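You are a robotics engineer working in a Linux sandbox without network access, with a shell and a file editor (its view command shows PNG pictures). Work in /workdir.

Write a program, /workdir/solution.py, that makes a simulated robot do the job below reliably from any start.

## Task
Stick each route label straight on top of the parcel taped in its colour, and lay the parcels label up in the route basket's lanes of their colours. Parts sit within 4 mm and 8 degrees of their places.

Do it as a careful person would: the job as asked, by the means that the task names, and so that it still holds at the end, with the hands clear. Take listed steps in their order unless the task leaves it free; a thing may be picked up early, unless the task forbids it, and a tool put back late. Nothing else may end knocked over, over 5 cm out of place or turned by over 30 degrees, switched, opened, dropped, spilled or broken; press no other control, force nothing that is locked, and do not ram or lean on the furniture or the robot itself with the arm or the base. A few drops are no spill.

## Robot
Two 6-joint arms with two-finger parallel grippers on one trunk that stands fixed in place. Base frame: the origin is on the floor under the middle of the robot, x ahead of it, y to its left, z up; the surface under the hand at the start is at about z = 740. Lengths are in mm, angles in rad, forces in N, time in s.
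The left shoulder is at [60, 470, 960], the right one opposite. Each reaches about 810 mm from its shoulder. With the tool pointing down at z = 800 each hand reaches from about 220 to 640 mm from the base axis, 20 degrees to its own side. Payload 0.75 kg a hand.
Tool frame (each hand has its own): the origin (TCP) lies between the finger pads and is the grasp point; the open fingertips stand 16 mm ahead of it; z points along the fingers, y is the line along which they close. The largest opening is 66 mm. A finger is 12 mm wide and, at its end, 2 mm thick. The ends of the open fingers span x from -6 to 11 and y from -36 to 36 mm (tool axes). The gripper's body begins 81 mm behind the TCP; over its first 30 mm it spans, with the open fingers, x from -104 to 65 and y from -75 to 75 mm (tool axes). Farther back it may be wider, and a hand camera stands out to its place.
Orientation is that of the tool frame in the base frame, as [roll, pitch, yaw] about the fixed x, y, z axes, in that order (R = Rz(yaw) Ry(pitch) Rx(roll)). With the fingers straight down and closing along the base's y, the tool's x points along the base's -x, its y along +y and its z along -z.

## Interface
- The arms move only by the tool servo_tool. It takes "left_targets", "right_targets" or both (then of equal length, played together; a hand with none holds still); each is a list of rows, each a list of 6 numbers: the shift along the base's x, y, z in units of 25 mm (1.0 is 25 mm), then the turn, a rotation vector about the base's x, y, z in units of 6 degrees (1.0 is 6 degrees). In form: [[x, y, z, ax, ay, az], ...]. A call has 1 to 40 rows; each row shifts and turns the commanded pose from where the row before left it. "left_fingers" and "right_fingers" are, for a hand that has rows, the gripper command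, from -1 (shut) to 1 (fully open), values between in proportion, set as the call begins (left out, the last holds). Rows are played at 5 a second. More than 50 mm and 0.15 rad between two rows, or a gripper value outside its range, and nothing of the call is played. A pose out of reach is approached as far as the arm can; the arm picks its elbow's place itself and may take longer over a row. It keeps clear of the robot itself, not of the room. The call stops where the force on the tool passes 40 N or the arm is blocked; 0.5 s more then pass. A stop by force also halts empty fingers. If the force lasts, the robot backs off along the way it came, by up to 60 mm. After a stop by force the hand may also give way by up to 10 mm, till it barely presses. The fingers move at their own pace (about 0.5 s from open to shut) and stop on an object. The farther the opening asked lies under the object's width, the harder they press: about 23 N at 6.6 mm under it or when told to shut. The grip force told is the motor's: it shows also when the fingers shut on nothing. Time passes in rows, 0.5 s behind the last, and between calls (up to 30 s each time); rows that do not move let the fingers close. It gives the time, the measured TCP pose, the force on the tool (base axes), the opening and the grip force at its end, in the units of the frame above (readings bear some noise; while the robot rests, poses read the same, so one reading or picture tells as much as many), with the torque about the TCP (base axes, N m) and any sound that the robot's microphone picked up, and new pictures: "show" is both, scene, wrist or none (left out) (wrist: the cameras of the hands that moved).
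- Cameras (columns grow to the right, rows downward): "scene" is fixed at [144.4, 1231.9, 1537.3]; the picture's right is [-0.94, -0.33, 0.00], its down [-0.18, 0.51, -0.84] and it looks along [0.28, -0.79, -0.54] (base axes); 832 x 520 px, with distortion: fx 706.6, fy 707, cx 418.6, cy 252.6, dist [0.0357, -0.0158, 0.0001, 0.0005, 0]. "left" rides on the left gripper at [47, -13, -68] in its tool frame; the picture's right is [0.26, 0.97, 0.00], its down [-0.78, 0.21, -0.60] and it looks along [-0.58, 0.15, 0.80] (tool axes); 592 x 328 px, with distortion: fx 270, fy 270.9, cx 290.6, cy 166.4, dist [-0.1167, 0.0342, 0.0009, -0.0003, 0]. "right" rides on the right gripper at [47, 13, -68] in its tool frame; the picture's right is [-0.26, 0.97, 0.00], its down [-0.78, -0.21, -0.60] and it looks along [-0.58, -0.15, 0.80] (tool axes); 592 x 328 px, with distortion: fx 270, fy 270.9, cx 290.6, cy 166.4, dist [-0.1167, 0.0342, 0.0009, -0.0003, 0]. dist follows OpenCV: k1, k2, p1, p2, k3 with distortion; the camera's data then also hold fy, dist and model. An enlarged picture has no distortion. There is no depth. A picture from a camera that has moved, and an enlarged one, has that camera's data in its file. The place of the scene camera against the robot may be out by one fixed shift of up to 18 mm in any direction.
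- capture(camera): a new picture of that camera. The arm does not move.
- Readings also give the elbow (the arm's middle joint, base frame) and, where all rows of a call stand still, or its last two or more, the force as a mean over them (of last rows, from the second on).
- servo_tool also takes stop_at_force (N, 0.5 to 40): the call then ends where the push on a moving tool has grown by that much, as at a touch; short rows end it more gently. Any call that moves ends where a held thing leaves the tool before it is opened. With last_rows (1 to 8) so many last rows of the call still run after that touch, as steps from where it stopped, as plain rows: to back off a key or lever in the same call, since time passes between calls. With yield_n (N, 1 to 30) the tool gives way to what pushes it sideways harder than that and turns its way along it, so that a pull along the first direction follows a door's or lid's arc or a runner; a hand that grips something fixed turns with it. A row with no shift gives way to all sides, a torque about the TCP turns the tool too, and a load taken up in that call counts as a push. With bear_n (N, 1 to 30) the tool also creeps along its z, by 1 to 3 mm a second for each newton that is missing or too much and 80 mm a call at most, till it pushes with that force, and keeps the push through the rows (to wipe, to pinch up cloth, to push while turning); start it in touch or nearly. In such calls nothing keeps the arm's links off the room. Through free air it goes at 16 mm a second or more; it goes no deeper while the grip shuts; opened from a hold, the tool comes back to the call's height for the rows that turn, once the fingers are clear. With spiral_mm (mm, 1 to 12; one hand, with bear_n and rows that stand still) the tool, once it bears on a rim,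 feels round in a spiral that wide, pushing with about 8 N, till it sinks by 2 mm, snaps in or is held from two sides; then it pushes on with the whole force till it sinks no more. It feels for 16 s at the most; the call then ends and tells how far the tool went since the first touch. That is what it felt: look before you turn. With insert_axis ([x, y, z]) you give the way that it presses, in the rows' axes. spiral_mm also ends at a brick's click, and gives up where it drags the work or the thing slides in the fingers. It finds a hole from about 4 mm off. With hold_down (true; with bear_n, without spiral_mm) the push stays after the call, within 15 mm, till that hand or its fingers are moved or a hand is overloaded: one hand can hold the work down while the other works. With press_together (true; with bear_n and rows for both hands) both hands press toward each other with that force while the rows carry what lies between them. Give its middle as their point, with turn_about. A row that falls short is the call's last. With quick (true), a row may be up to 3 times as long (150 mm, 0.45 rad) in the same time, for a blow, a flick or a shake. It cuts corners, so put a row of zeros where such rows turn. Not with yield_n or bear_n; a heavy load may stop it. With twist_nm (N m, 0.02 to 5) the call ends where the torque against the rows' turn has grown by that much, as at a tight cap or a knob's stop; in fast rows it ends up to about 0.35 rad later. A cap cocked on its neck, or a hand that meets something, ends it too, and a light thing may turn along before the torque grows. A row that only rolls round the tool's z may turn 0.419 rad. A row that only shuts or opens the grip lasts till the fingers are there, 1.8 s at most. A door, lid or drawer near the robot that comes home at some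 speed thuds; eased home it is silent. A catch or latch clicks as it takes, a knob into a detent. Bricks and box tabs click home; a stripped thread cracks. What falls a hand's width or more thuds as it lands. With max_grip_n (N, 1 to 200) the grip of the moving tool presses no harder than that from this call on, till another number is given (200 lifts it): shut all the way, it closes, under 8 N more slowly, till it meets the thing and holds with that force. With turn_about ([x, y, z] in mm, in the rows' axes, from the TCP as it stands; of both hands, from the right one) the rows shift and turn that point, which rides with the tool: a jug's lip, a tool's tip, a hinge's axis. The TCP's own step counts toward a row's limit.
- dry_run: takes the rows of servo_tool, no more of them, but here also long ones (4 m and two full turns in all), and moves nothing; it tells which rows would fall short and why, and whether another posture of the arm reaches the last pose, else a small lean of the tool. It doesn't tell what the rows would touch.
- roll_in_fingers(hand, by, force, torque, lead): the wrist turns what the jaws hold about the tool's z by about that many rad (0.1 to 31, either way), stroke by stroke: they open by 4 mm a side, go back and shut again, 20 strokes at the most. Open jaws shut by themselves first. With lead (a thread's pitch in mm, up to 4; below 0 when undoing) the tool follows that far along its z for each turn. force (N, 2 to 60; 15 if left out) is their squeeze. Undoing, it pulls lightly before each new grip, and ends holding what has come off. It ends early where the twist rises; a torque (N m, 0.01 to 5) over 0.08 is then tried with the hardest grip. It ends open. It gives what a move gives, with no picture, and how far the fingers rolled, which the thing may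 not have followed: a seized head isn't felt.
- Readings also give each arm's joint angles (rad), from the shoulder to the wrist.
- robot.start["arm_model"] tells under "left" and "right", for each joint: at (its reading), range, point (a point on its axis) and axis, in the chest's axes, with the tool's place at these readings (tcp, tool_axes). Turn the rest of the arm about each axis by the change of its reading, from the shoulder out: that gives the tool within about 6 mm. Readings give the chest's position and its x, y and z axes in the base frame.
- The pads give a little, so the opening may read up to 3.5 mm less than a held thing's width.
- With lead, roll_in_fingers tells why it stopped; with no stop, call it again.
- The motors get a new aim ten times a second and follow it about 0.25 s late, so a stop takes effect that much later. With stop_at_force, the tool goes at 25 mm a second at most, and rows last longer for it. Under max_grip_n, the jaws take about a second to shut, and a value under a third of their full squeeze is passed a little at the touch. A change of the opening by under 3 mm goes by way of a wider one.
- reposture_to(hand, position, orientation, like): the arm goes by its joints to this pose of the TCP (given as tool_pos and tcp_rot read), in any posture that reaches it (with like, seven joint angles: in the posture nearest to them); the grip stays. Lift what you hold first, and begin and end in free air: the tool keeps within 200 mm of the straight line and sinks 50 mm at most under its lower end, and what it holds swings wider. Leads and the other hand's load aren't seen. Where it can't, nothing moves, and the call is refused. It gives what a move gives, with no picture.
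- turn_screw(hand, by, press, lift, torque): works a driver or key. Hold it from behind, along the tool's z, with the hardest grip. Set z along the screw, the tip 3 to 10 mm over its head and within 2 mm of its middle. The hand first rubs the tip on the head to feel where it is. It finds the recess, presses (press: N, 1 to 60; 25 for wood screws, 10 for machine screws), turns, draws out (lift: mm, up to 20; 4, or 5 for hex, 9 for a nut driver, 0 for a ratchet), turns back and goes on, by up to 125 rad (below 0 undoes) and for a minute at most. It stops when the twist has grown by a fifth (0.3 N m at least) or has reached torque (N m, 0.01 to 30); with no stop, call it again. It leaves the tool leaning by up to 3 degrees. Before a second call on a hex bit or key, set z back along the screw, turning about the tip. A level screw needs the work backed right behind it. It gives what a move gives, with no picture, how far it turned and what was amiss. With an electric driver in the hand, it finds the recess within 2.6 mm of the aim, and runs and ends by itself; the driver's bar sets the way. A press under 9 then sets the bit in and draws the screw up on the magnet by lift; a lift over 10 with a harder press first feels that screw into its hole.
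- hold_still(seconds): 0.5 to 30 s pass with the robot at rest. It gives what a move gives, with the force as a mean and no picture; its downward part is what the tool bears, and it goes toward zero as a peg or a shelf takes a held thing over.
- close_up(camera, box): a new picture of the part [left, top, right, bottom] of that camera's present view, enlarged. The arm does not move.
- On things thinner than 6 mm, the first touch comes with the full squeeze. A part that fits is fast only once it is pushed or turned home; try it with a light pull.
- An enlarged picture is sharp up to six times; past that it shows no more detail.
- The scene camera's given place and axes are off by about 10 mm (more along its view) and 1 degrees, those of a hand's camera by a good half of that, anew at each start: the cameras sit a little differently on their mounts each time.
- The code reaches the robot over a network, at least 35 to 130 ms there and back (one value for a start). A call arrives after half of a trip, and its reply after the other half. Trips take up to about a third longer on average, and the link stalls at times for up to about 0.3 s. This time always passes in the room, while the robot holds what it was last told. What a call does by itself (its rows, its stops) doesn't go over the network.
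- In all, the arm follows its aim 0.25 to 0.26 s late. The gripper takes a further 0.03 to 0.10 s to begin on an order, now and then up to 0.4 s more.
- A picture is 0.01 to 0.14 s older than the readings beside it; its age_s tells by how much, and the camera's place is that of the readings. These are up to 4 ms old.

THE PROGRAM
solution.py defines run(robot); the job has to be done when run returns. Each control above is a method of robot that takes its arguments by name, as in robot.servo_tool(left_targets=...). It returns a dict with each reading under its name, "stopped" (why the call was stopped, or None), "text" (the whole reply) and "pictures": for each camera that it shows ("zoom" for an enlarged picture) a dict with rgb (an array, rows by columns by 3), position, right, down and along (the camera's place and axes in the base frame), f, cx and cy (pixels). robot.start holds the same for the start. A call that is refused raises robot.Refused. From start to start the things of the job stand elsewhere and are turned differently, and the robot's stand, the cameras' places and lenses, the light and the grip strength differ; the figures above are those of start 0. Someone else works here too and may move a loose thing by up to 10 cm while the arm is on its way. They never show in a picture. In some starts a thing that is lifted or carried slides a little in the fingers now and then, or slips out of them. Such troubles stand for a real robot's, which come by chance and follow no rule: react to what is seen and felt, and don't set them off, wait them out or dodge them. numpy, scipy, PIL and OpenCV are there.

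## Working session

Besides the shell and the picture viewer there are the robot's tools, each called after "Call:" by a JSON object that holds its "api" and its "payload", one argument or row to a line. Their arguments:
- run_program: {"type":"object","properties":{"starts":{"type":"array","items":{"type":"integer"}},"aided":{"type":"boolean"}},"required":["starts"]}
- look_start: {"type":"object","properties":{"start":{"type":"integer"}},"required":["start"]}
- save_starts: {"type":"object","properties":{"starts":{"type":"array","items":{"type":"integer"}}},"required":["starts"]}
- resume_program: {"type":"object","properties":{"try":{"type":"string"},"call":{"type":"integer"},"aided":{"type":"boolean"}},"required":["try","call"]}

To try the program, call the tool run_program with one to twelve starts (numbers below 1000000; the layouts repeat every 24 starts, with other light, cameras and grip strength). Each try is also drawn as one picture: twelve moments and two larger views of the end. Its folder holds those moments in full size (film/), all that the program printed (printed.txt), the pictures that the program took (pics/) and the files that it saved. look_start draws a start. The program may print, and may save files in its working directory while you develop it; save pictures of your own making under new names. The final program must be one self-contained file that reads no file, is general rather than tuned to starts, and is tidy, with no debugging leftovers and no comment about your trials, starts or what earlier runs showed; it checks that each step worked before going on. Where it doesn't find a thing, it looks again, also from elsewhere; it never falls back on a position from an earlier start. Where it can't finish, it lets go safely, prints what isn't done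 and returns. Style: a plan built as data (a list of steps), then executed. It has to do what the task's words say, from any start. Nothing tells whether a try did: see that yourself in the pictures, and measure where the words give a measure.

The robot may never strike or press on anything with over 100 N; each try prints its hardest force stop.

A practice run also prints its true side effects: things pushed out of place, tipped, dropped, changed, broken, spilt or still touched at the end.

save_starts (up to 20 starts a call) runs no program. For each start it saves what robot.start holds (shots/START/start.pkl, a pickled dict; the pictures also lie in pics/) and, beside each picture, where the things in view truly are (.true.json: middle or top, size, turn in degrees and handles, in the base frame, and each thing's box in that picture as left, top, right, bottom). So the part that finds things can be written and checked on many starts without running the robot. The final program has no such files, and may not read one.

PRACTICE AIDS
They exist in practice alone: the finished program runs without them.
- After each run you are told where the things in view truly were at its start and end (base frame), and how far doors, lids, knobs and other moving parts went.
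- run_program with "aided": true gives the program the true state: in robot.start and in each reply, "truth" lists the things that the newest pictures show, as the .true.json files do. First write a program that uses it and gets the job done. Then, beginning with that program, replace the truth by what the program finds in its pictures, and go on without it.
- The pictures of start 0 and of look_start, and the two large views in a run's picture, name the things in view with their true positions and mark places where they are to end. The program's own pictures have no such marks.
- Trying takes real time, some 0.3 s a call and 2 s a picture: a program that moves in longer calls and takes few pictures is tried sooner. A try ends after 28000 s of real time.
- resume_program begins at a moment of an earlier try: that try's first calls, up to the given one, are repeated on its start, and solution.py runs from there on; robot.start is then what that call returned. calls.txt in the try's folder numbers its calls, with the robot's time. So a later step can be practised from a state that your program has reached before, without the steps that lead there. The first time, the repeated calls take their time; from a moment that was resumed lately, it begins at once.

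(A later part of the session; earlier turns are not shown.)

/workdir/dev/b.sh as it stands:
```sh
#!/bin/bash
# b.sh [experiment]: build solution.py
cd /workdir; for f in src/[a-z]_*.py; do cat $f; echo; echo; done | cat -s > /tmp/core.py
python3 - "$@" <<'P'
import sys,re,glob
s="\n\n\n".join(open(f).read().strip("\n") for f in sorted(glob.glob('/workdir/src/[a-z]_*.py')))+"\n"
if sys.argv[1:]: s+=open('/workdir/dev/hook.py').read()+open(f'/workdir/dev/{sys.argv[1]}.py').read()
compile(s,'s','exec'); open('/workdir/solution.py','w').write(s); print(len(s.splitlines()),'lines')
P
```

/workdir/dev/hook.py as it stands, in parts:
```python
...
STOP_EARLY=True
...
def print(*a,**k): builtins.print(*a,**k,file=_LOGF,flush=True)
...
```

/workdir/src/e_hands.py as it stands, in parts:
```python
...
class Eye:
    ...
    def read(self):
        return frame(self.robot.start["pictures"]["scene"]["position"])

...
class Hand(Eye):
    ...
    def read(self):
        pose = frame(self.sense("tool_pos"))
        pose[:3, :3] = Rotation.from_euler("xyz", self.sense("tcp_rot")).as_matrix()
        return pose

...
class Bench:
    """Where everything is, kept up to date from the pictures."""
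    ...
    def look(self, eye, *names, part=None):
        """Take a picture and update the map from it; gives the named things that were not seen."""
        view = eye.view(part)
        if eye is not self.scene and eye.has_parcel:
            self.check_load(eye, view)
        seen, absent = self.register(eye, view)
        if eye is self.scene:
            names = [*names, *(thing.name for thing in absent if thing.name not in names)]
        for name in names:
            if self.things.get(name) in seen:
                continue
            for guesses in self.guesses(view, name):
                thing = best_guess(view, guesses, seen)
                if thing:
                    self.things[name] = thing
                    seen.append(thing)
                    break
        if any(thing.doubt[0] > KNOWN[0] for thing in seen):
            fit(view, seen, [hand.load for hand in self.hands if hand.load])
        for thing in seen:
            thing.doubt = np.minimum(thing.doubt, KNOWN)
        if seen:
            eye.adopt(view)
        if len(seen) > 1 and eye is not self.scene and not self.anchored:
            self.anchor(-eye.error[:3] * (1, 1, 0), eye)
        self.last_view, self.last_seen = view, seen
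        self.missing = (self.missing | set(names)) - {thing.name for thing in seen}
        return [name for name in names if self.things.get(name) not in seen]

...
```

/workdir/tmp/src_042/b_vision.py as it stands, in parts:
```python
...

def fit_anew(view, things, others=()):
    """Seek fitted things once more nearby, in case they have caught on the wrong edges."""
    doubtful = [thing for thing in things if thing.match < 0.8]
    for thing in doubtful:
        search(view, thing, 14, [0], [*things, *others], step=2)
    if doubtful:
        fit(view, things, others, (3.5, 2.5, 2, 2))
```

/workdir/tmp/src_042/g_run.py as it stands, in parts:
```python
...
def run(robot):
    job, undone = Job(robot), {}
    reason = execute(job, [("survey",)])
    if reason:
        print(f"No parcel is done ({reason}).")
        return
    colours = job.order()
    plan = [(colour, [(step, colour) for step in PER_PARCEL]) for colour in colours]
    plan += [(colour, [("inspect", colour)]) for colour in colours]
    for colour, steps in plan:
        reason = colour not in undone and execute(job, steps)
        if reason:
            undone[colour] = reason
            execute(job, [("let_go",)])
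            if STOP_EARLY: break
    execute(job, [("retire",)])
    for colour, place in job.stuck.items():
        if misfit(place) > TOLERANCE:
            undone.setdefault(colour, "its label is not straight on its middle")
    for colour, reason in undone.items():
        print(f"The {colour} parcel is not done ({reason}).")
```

```bash
cd /workdir; sed -n 330,640p src/f_job.py; cat dev/hook.py dev/x5.py dev/sum.py
```

```text
            raise Trouble(f"the {hand.load.name} parcel slipped out")

    def put(self, hand, goal, within=4.0):
        """Set the held parcel down at goal(), let go and rise."""
        def holding(height):
            return shifted(goal() @ inverse(hand.grasp), UP * height)

        colour = hand.load.name
        hand.travel(holding(66))
        self.feel_load(hand)
        for height in (52, 24, 10):
            hand.reach(holding(height), pace=12, within=3)
            self.feel_load(hand)
            self.look(hand)
        hand.settle(holding(0), 2.5)
        hand.move(holding(-3.5), pace=3)
        self.look(hand)
        hand.settle(holding(0), within)
        self.feel_load(hand)
        hand.load.pose = planar(*hand.load.at[:2], goal()[2, 3], yaw_of(hand.load.pose))
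        hand.load.doubt, hand.load = 2 * KNOWN, None
        hand.set_width(PARCELS[colour][1] + 5)
        hand.rise(55, pace=10)
        hand.set_width(OPEN)
        self.see(hand, colour)

    def stroke(self, colour):
        """Draw a parcel by its top a little toward the middle of the bench, or toward more room."""
        def ease(way):
            gap = clearance(apply(parcel.pose, solid_points(parcel.solids[0])) + way, obstacles)
            return min(gap, 25) - 0.3 * np.linalg.norm(parcel.at[:2] + way[:2] - MIDDLE)

        def touching(height):
            spot = apply(self.things[colour].pose, (along, 0, height)) - 0.3 * way
            return fingertips(spot, np.degrees(np.arctan2(*(spot - shoulder(hand.name))[1::-1])), lean)

        parcel = self.things[colour]
        obstacles, free = self.obstacles(parcel), [hand for hand in self.hands if not hand.load]
        way = max((planar(0, 0, 0, angle)[:3, 0] * 36 for angle in range(0, 360, 30)), key=ease)
        for lean, along, hand in itertools.product(range(0, 56, 5), (0, 25, -25), free):
            if self.strain(hand, touching(0), 0, obstacles, 3) < 30:
                break
        else:
            raise Trouble(f"the {colour} parcel is out of reach")
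        self.park(self.other(hand))
        hand.set_width(OPEN, 1)
        hand.travel(touching(35) @ frame((0, 0, -15)))
        self.see(hand, colour)
        hand.set_width(0)
        hand.reach(touching(14), pace=8)
        hand.move(touching(-6 - lean / 10), pace=3)
        hand.move(shifted(hand.pose, way), pace=7)
        hand.rise(50)
        hand.set_width(OPEN)
        self.things[colour] = self.things[colour].guessed_at(shifted(self.things[colour].pose, 0.7 * way))
        if self.look(hand, colour):
            self.find(colour)

    def shift(self, colour, carry):
        self.park(self.other(carry.hand))
        self.pick(colour, carry)
        self.put(carry.hand, lambda: carry.goal)

    def make_room(self, colour):
        """Lay the other parcel that is most in the way in its lane, till its turn comes."""
        others = [c for c in PARCELS if c != colour and self.off_lane(c) > 20]
        for other in sorted(others, key=lambda c: np.linalg.norm(self.things[c].at[:2] - MIDDLE)):
            carry = self.best_filing(other, self.things[other].pose)
            if carry.hand:
                return self.shift(other, carry)
        raise Trouble(f"there is no room to label the {colour} parcel")

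    def fetch(self, colour):
        """Bring a parcel to a place where both hands can work on it."""
        self.find()
        for _ in range(12):
            stations = self.stations(colour)
            _, station = self.best_station(colour, stations)
            if station is not None:
                break
            (self.stroke if stations else self.make_room)(colour)
        else:
            raise Trouble(f"the {colour} parcel cannot be brought to where both hands reach")
        if not self.stands_at(colour, station):
            self.shift(colour, self.best_fetch(colour, station))
        parcel = self.things[colour]
        if abs(wrap(yaw_of(parcel.pose) - yaw_of(station))) > 90:
            parcel.pose = parcel.pose @ ABOUT
        self.station = parcel.pose

    # ---- labelling

    def peel(self, colour):
        """Pinch a label's tab and peel it off the dispenser."""
        def pinch(back=0.0):
            return self.things[name].pose @ at_tab(swing, back)

        hand, name, swing = self.right, colour + " label", self.best_swing(colour)
        self.remake(self.waiting(colour))
        self.remake(self.without(colour))
        self.park(self.left)
        hand.set_width(33, 1)
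        hand.travel(pinch(70 + 20 * (self.failed[name] % 3)) @ frame(turn=(0, 6, 0)), SIDEWAYS)
        self.failed[name] += 1
        self.see(hand, name)
        if clearance(apply(pinch(), hand_points(0)), [self.things["dispenser"]]) < 2:
            raise Trouble(f"the tab of the {name} does not stand free")
        for back in (25, 0, 0):
            hand.reach(pinch(back), pace=10)
            self.see(hand, name)
            if np.linalg.norm(between(hand.pose, pinch())[:3]) < 2.5:
                break
        hand.set_width(0)
        hand.rise(72, pace=8)
        label = self.things.pop(name)
        self.look(hand)
        view = self.last_view
        left_behind = label if label.has_its_colours(view) else best_guess(
            view, label_guesses(view, label, self.things["dispenser"]))
        if left_behind:
            self.remake(left_behind)
            hand.set_width(33)
            raise Trouble(f"the {name} stayed on the dispenser")
        self.swing, self.slot, hand.load = swing, label.pose, make_label(colour, np.eye(4))
        hand.grasp = inverse(pinching((0, 0, 0), swing)) @ hanging(PINCH_PITCH + 3, PINCH_DEPTH - LABEL[0] / 2)
        hand.carry()

    def measure_label(self, view, colour, guess, doubt, flat_from=-LABEL[0] / 2):
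        """The pose of a label in the frame of its parcel, in a picture whose camera is known."""
        parcel, view.doubt = self.things[colour], np.zeros(6)
        tab = frame((PINCH_DEPTH - LABEL[0] / 2, 0, 0))
        for turn in (0, 20, -20, 40, -40):
            label = make_label(colour, parcel.pose @ guess @ tab @ planar(0, 0, 0, turn) @ inverse(tab), flat_from)
            search(view, label, 20, np.arange(-12, 13, 4), step=2)
            label.doubt = np.array(doubt, float)
            fit(view, [label], reaches=(5, 3.5, 3.5, 2.5, 2, 1.5, 1.5))
            if label.match > 0.5:
                break
        else:
            raise Trouble(f"the {colour} label is not to be seen at its parcel")
        fit(view, [parcel], [make_label(colour, label.pose)], (3.5, 2.5, 2, 2))
        if parcel.sought > 10 and parcel.match < 0.3:
            self.missing.add(colour)
            raise Trouble(f"the {colour} parcel is no longer under its label")
        return inverse(parcel.pose) @ label.pose

    def on(self, colour, pose):
        return self.things[colour].pose @ pose

    def hover(self, colour, gap, slope=PINCH_PITCH + 3, back=0.0):
        """The right tool, with the label's far end that far above and short of its place."""
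        return self.on(colour, shifted(hovering(gap, slope), (-back, 0, 0))) @ inverse(self.right.grasp)

    def meet(self, colour):
        """Bring the label up to its parcel, and the left hand's camera over the far end."""
        left, right = self.left, self.right
        self.park(left)
        branch = right.easy_branch(self.on(colour, laying(8, self.swing)))
        right.travel(self.hover(colour, 40, back=60), branch, within=6)
        self.see(right, colour)
        left.set_width(OPEN, 1)
        left.travel(self.on(colour, fingertips((45, 0, 70), 0, PRESS_LEAN)), within=8)
        self.see(left, colour)
        left.reach(self.on(colour, fingertips((PRESS_AT, 0, 40), 0, PRESS_LEAN)), pace=15, within=4)
        self.see(left, colour)
        self.remake(make_parcel(colour, self.things[colour].pose, covered=True))
        right.reach(self.hover(colour, 20, back=30), self.hover(colour, 16), pace=12, within=4)

    def aim(self, colour):
        """Steer the label's far end to just above its place; gives the label's slope."""
        right = self.right
        for attempt in range(8):
            guess = inverse(self.things[colour].pose) @ right.pose @ right.grasp
            place = self.measure_label(self.left.view(), colour, guess, HANGING)
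            right.grasp = inverse(right.pose) @ self.on(colour, place)
            slope = np.degrees(np.arcsin(-place[2, 0]))
            miss = between(place, hovering(6.5, slope))
            if attempt and (np.abs(miss) < np.array([2.5, 2, 2.8, 2.5, 2.5, 2]) * (1 + attempt / 10)).all():
                return slope
            right.move(nudged(right.pose, 0.8 * between(right.pose, self.hover(colour, 6.5, slope))), pace=4)
        raise Trouble(f"the {colour} label does not come to its place")

    def end_miss(self, colour, chord):
        """How far a label's far end, which touches the parcel, lies from its place."""
        view, bent = self.left.view(), hovering(0, 1.5 * chord - PINCH_PITCH / 2)
        place = self.measure_label(view, colour, bent, TOUCHING, 8)
        end, goal = (apply(self.on(colour, pose), (LABEL[0] / 2, 0, 0)) for pose in (place, np.eye(4)))
        return view.onto_level([view.project(end)[0]], goal[2])[0] - goal

    def lay(self, colour, slope):
        """Touch the label's far end down and lower the rest on an arc about it. The end slides
        till the label lies nearly flat, and is steered for so long."""
        def on_arc(chord):
            now, first = np.radians([chord, slope])
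            way = np.array([np.cos(first) - np.cos(now), 0, np.sin(now) - np.sin(first)])
            return shifted(start, (LABEL[0] - PINCH_DEPTH) * self.things[colour].pose[:3, :3] @ way)

        right, start = self.right, self.hover(colour, 0, slope)
        right.follow([self.hover(colour, 6.5, slope), self.hover(colour, 2, slope), on_arc(slope - 4)])
        for before, chord in itertools.pairwise((slope - 4, 30, 26, 23, 20)):
            right.follow([on_arc(before), on_arc(chord)])
            miss = self.end_miss(colour, chord)
            start = shifted(start, (between(on_arc(chord), right.pose)[:3] - miss) * (1, 1, 0))
        right.follow([on_arc(chord) for chord in (20, 17.5, 15, 12.5, 10)])

    def release(self, colour):
        """Press the label's far end on, and draw the other hand's fingers off the tab."""
        left, right, axes = self.left, self.right, self.things[colour].pose[:3, :3]
        left.set_width(0)
        for height, pace in ((14, 8), (8, 4), (-4, 3)):
            left.move(self.on(colour, fingertips((PRESS_AT, 0, height), 0, PRESS_LEAN)), pace=pace)
        right.load = None
        right.set_width(8)
        right.move(*(shifted(right.pose, axes @ way) for way in ((-12, 0, 0), (-34, 0, 4))), pace=4)
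        right.move(shifted(right.pose, axes @ (-40, 0, 40)))
        left.rise(50)

    def stick(self, colour):
        """Lay the label on its parcel and leave it there."""
        self.remake(make_parcel(colour, self.things[colour].pose))
        if apart(self.things[colour].pose, self.station) > 25:
            self.fetch(colour)
        self.meet(colour)
        self.lay(colour, self.aim(colour))
        self.release(colour)
        self.stuck[colour] = np.eye(4)

    def view_label(self, colour, flat_from):
        """Measure from above how a label lies on its parcel."""
        self.left.set_width(OPEN, 1)
        self.left.travel(self.on(colour, fingertips((-12, 0, 45))))
        view, pose = self.see(self.left, colour), self.things[colour].pose
        if Thing("tape", pose, marks=[(colour, (x, 0, 0)) for x in (-20, -10, 0, 10)]).has_its_colours(view):
            self.right.set_width(0)
            self.right.load = make_label(colour, self.right.pose @ self.right.grasp)
            raise Trouble(f"the {colour} label has stayed on the fingers", back=1)
        self.stuck[colour] = self.measure_label(view, colour, self.stuck[colour], FLAT, flat_from)
        self.remake(make_parcel(colour, self.things[colour].pose, True, self.stuck[colour]))

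    def smooth(self, colour):
        """Dab the label down from end to end, along its middle and along its sides."""
        self.park(self.right)
        for opening in (0, 26):
            self.view_label(colour, 0)
            self.left.set_width(opening)
            dabs = [self.on(colour, self.stuck[colour]) @ fingertips((x, 0, z))
                    for x in np.linspace(30, -35, 7) for z in (14, 14, 4, -5.5, -5.5, 14, 14)]
            self.left.reach(dabs[0], pace=15, within=3)
            self.left.move(*dabs)
        self.view_label(colour, -LABEL[0] / 2)

    # ---- filing

    def off_lane(self, colour):
        return misfit(inverse(self.lane(colour)) @ self.things[colour].pose)

    def file(self, colour, slacks=(2.0, 2.5, 3.0, TOLERANCE)):
        """Lay a labelled parcel in the middle of its lane. Each further go allows more slack."""
        for go, slack in enumerate(slacks, 1):
            if self.off_lane(colour) < slack:
                break
            carry = self.best_filing(colour, self.things[colour].pose)
            if carry.hand is None and self.off_lane(colour) > 20:
                self.fetch(colour)
                self.park(self.right)
                carry = self.best_filing(colour, self.things[colour].pose)
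            if carry.hand is None or go == len(slacks):
                if self.off_lane(colour) < TOLERANCE:
                    break
                raise Trouble(f"the {colour} parcel cannot be brought to the middle of its lane")
            way = inverse(self.lane(colour)) @ carry.goal
            if self.off_lane(colour) > 20:
                carry.hand.set_width(OPEN, 1)
                for height in (85, 45):
                    carry.hand.travel(shifted(self.lane(colour) @ way @ carry.grasp, UP * height))
                    self.see(carry.hand, "basket")
            self.pick(colour, carry)
            self.put(carry.hand, lambda: self.lane(colour) @ way, within=1.1)
        self.things[colour].doubt = FIRM

    def inspect(self, colour):
        """Look at a filed parcel once more, and set it right if it has shifted."""
        carry = self.best_filing(colour, self.lane(colour))
        self.left.travel(shifted(carry.goal @ carry.grasp, UP * 70) if carry.hand else self.overlook())
        self.things[colour].doubt = 2 * KNOWN
        self.see(self.left, colour)
        self.file(colour, (3.0, 3.0, TOLERANCE))

    # ---- leaving off

    def let_go(self):
        """Put back whatever the hands hold."""
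        self.recover()
        if self.right.load:
            self.park(self.left)
            self.right.travel(shifted(self.slot @ at_tab(self.swing), UP * 72), SIDEWAYS)
            self.right.move(self.slot @ at_tab(self.swing), pace=6)
            self.right.load = None
            self.right.set_width(20)
            self.right.move(self.slot @ at_tab(self.swing, 50), pace=6)

    def retire(self):
        for hand in self.hands:
            hand.clear(100)


# ======================= dev hook
import pickle, time, traceback
np.set_printoptions(precision=1, suppress=True, linewidth=200)
LOG=[]; TRUTH={}; NPIC=[0]
def draw(view,things,k=1.5,gamma=.75,reach=2):
    im=cv2.resize(view.rgb,None,fx=k,fy=k,interpolation=cv2.INTER_CUBIC); im=np.uint8(255*(im/255)**gamma)
    cs,_=cv2.findContours(view.hidden,cv2.RETR_LIST,cv2.CHAIN_APPROX_SIMPLE); cv2.drawContours(im,[np.int32(c*k) for c in cs],-1,(0,255,255),1)
    for t in things:
        P,ac,_,sc,off=find_edges(view,t,things,reach)
        if not len(P): continue
        for u,o,s in zip(view.project(P)[0],off,sc):
            c=(255,0,0) if np.isnan(o) else (0,255,0) if abs(o)<2.5*np.hypot(.35,.5/s) else (255,0,255)
            cv2.circle(im,tuple(np.int32(((u+.5)*k-.5)*16)),16,c,-1,cv2.LINE_AA,4)
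    return im
class Spy:
    def __init__(s,r): s.r=r; s.start=r.start; s.Refused=r.Refused; s.note(r.start); s.n=0
    def note(s,rep):
        for t in rep.get('truth') or []: TRUTH[t['name']]=t
    def __getattr__(s,n):
        f=getattr(s.r,n)
        def g(**k):
            rep=f(**k); s.note(rep); s.n+=1; s.last=rep
            if rep.get('stopped'): print('   [stop]',s.n,rep['stopped'][:150])
            return rep
        return g
def tp(name):
    n={'basket':'route basket','dispenser':'label dispenser'}.get(name,name+'-taped parcel' if name in PARCELS else name)
    t=TRUTH.get(n)
    if t is None: return None
    T=planar(*t['centre'],t['yaw']+90)
    return T@frame((-35,0,0)) if name=='dispenser' else T
_view=Eye.view; NV=[0]; _DUMP=open('looks.pkl','wb')
def view_(self,part=None):
    v=_view(self,part); NV[0]+=1; b=self.bench
    td=lambda t: None if t is None else {k:(x.astype(np.float32) if k=='edges' else x) for k,x in t.__dict__.items()}
    import zlib
    pickle.dump(zlib.compress(pickle.dumps(dict(n=NV[0],L=NPIC[0]+1,eye=self.name,part=part,view={k:x for k,x in v.__dict__.items() if k not in('rgb','image')},
        things={n:td(t) for n,t in b.things.items()},anchored=b.anchored,reading={k:x for k,x in b.reading.items() if k not in('pictures','truth','text')},truth=dict(TRUTH),
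        eyes={e.name:dict(error=e.error,lens=e.lens,doubt=e.doubt,grasp=getattr(e,'grasp',None),sure_at=getattr(e,'sure_at',None),errors=getattr(e,'errors',None),turning=getattr(e,'turning',None),load=td(e.load)) for e in (b.scene,*b.hands)},job={k:getattr(b,k) for k in ('stuck','swing','known_bench','missing','taken_from','station','slot')},scene_at=b.robot.start['pictures']['scene']['position']))),_DUMP); _DUMP.flush()
    return v
Eye.view=view_
_look=Bench.look
def look(self,eye,*names,**k):
    e0=eye.error.copy(); r=_look(self,eye,*names,**k); v=self.last_view; NPIC[0]+=1
    ts=list(self.things.values())+[h.load for h in self.hands if h.load and h.load.name not in PARCELS and 0]
    cv2.imwrite(f'L{NPIC[0]:03d}_{eye.name}.jpg',draw(v,ts,k=1.5 if eye.name!='scene' else 1.1)[...,::-1])
    print(f' L{NPIC[0]} c{self.robot.n} {eye.name} missed {r} err {eye.error}',' '.join(f'{t.name[:3]}:{t.found}/{t.sought}~{t.match:.2f}' for t in ts if t.name in names or t in self.last_seen))
    return r
Bench.look=look
def report(job):
    out=[]
    for n,t in job.things.items():
        T=tp(n)
        if T is not None: d=t.at-T[:3,3]; out.append(f'{n[:3]}({d[0]:.0f},{d[1]:.0f},{wrap(yaw_of(t.pose)-yaw_of(T),180 if n in PARCELS else 360):.1f})')
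    print(' map-truth',' '.join(out))
_ml=Job.measure_label; _mk=make_label; LAST=[None]
def make_label(*a,**k): LAST.append(_mk(*a,**k)); return LAST[-1]
def ml(self,view,colour,*a):
    LAST.clear()
    if view is not self.last_view: NPIC[0]+=1; print(f' L{NPIC[0]} c{self.robot.n}',end='')
    try:
        p=_ml(self,view,colour,*a); t=self.things[colour]; print(f'   label on parcel {p[:2,3]} {yaw_of(p):.1f} m{LAST[0].found}/{LAST[0].sought} p{t.found}/{t.sought}',end=' '); return p
    finally:
        if LAST: cv2.imwrite(f'L{NPIC[0]:03d}_label.jpg',draw(view,[LAST[0],self.things[colour]])[...,::-1])
        print('true',rel_label(colour))
Job.measure_label=ml
STOP_EARLY=True
def rel_label(c):
    a,b=tp(c),tp(c+' route label')
    if a is None or b is None: return None
    p=inverse(a)@b
    if abs(yaw_of(p))>90: p=planar(0,0,0,180)@p
    return np.r_[p[:2,3],p[2,3]-PARCELS[c][2]/2,yaw_of(p)]
def rel_lane(c):
    a,b=tp('basket'),tp(c)
    if a is None or b is None: return None
    p=inverse(a)@b; return np.r_[p[0,3],p[1,3]-lane_offset(c),b[2,3]-TABLE-PARCELS[c][2]/2,yaw_of(p)]
import builtins,sys
_LOGF=open('log.txt','w')
def print(*a,**k): builtins.print(*a,**k,file=_LOGF,flush=True)
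def say(*a): print(*a); builtins.print(*a)

def traced(name):
    f=getattr(Job,name)
    def g(self,*a):
        print('==',name,*a,'t',self.reading['time'],'c',self.robot.n,'wall',round(time.time()-T0))
        try: r=f(self,*a)
        except Exception as e: print('!!',name,*a,repr(e),'' if isinstance(e,(Trouble,self.robot.Refused)) else traceback.format_exc()); TROUBLES.append(f'{name} {a} L{NPIC[0]}: {e}'[:150]); raise
        if name=='file': print('RESULT',a[0],'label',rel_label(a[0]),'lane',rel_lane(a[0]),'own',between(self.lane(a[0]),self.things[a[0]].pose)[:2]@self.lane(a[0])[:2,:2])
        if name=='survey': report(self)
        if name=='order': print(r)
        return r
    g.__name__=name; g.__doc__=f.__doc__; setattr(Job,name,g)
T0=time.time(); TROUBLES=[]
for _n in ('survey','order','fetch','stroke','make_room','peel','stick','smooth','file','recover','inspect','let_go','retire'):
    if hasattr(Job,_n): traced(_n)
_servo=Hand.servo
def servo_(self,rows,**k):
    r=_servo(self,rows,**k)
    for l in self.bench.reading['text'].replace('; ','\n').split('\n'):
        if 'out of reach' in l: print('   [short]',self.robot.n,l[:260]); break
    return r
Hand.servo=servo_
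_follow=Hand.follow
def follow_(self,poses): _follow(self,poses); print('      follow',between(poses[-1],self.pose))
Hand.follow=follow_
_em=Job.end_miss
def em_(self,c,chord): r=_em(self,c,chord); print('      end_miss',chord,r@self.things[c].pose[:3,:3]); return r
Job.end_miss=em_
_settle=Hand.settle
def settle_(self,g,w):
    a=between(g,self.pose); n=self.robot.n; _settle(self,g,w); print('      settle',w,a[[0,1,2,5]],'->',between(g,self.pose)[[0,1,2,5]],self.robot.n-n,'F',self.sense('wrist_force'))
Hand.settle=settle_
_reach=Hand.reach
def reach_(self,*p,**k):
    try: _reach(self,*p,**k)
    except Trouble: print('      HELD',between(self.pose,p[-1]),self.joints.tolist(),self.bench.reading['text'][:700]); raise
Hand.reach=reach_
_st=Hand.steer
def st_(self,q):
    n=self.robot.n; q0=self.joints.tolist()
    try: _st(self,q)
    finally: print('      [steer]',self.name,n,self.robot.n,q0,q.round(2).tolist(),(self.joints-q).round(2).tolist())
Hand.steer=st_
_run=run
def brief(c):
    a,b=rel_label(c),rel_lane(c)
    return c[:3]+('' if a is None or abs(a).max()>40 else ' L%.0f,%.0f,%.0f'%tuple(a[[0,1,3]]))+('' if b is None or abs(b[:2]).max()>40 else ' P%.0f,%.0f,%.0f'%(*b[:2],wrap(b[3],180)))
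def run(robot):
    try: _run(Spy(robot))
    except Exception: print(traceback.format_exc()); say(traceback.format_exc()[-400:])
    for t in TROUBLES[:5]: say(t)
    say('wall',round(time.time()-T0),*map(brief,PARCELS))
"summary of runs: troubles and own measures"
import sys,glob,re
for run in sorted(sum((glob.glob(f'/workdir/runs/{a}*') for a in sys.argv[1:]),[])):
    print('---',run.split('/')[-1]); L=open(run+'/log.txt').read().split('\n'); last='';n='';fol='';out=[]
    for l in L:
        m=re.match(r' L(\d+)',l)
        if m: n=m.group(1)
        m=re.search(r'label on parcel \[(.*?)\] (\S+)',l)
        if m: last=' '.join(m.group(1).split())+' '+m.group(2)
        if 'follow' in l: fol=' '.join(l.split('[')[1].split()[:3])
        if l.startswith('!!') or '[stop]' in l: print('  ',f'L{n}',l[:120].replace('Trouble',''))
        if l.startswith('RESULT'):
            w=re.sub(r'\s+',' ',l).replace('[ ','[').split('own'); 
            if w[0].split()[1] not in out: out.append(w[0].split()[1]); print('  ',w[0][7:10],'label',last,'| follow',fol,'| lane',w[0].split('lane')[1],'own',w[1])
```

```bash
cd /workdir; ls runs | tail -15; ls runs/042_start6 | grep -v '^L[0-9]' ; cat runs/042_start6/printed.txt | head -20; ls runs/042_start6/film | head -30
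```

```text
039_start10
040_start10
041_start10
042_start10
042_start17
042_start29
042_start34
042_start35
042_start38
042_start40
042_start41
042_start44
042_start47
042_start6
042_start7
calls.txt
film
film.png
log.txt
looks.pkl
pics
printed.txt
solution.py
wall 1242 red L0,-1,-0 P-0,-1,1 yel L0,-0,1 P-0,-1,0 gre L-1,-1,1 P0,0,0 pur L0,-0,0 P1,1,0 ora L-1,1,-0 P1,-0,1
00_0s.png
01_44s.png
02_93s.png
03_131s.png
04_187s.png
05_244s.png
06_378s.png
07_498s.png
08_590s.png
09_694s.png
10_813s.png
11_930s.png
```

```bash
cd /workdir; python3 - <<'P'
import re
def sub(f,a,b):
    s=open(f).read(); assert s.count(a)==1,(f,a,s.count(a)); open(f,'w').write(s.replace(a,b))
sub('src/g_run.py',"            if STOP_EARLY: break\n","")
sub('src/e_hands.py',"self.last_view, self.last_seen = view, seen","self.last_view = view")
sub('src/b_vision.py',"\n\n\n\ndef fit_anew","\n\n\ndef fit_anew")
sub('dev/hook.py',"if t.name in names or t in self.last_seen))","if t.name in names or t in SEEN[0]))")
sub('dev/hook.py',"_look=Bench.look\n","_look=Bench.look; SEEN=[[]]; _reg=Bench.register\ndef reg_(self,e,v):\n    r=_reg(self,e,v); SEEN[0]=r[0]; return r\nBench.register=reg_\n")
P
dev/b.sh; python3 -m pyflakes solution.py 2>&1 | head; python3 - <<'P'
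import ast,re,collections
s=open('/workdir/solution.py').read(); t=ast.parse(s)
names=set()
for n in ast.walk(t):
    if isinstance(n,(ast.FunctionDef,ast.ClassDef)): names.add(n.name)
for n in t.body:
    if isinstance(n,ast.Assign):
        for x in ast.walk(n.targets[0]):
            if isinstance(x,ast.Name): names.add(x.id)
    if isinstance(n,(ast.Import,ast.ImportFrom)):
        for a in n.names: names.add(a.asname or a.name)
for n in ast.walk(t):
    if isinstance(n,ast.Attribute) and isinstance(n.ctx,ast.Store): names.add(n.attr)
for n in sorted(names):
    c=len(re.findall(r'\b'+n+r'\b',s))
    if c<2: print(n,c)
print(max(len(l) for l in s.splitlines()))
P
```

```text
1841 lines
python3.13: No module named pyflakes
119
```

```bash
cd /workdir; sed -i '/^STOP_EARLY=True/d' dev/hook.py; cat dev/x5.py; dev/b.sh x5; cp -r src tmp/src_043
```

```text
_run=run
def brief(c):
    a,b=rel_label(c),rel_lane(c)
    return c[:3]+('' if a is None or abs(a).max()>40 else ' L%.0f,%.0f,%.0f'%tuple(a[[0,1,3]]))+('' if b is None or abs(b[:2]).max()>40 else ' P%.0f,%.0f,%.0f'%(*b[:2],wrap(b[3],180)))
def run(robot):
    try: _run(Spy(robot))
    except Exception: print(traceback.format_exc()); say(traceback.format_exc()[-400:])
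    for t in TROUBLES[:5]: say(t)
    say('wall',round(time.time()-T0),*map(brief,PARCELS))
1978 lines
```

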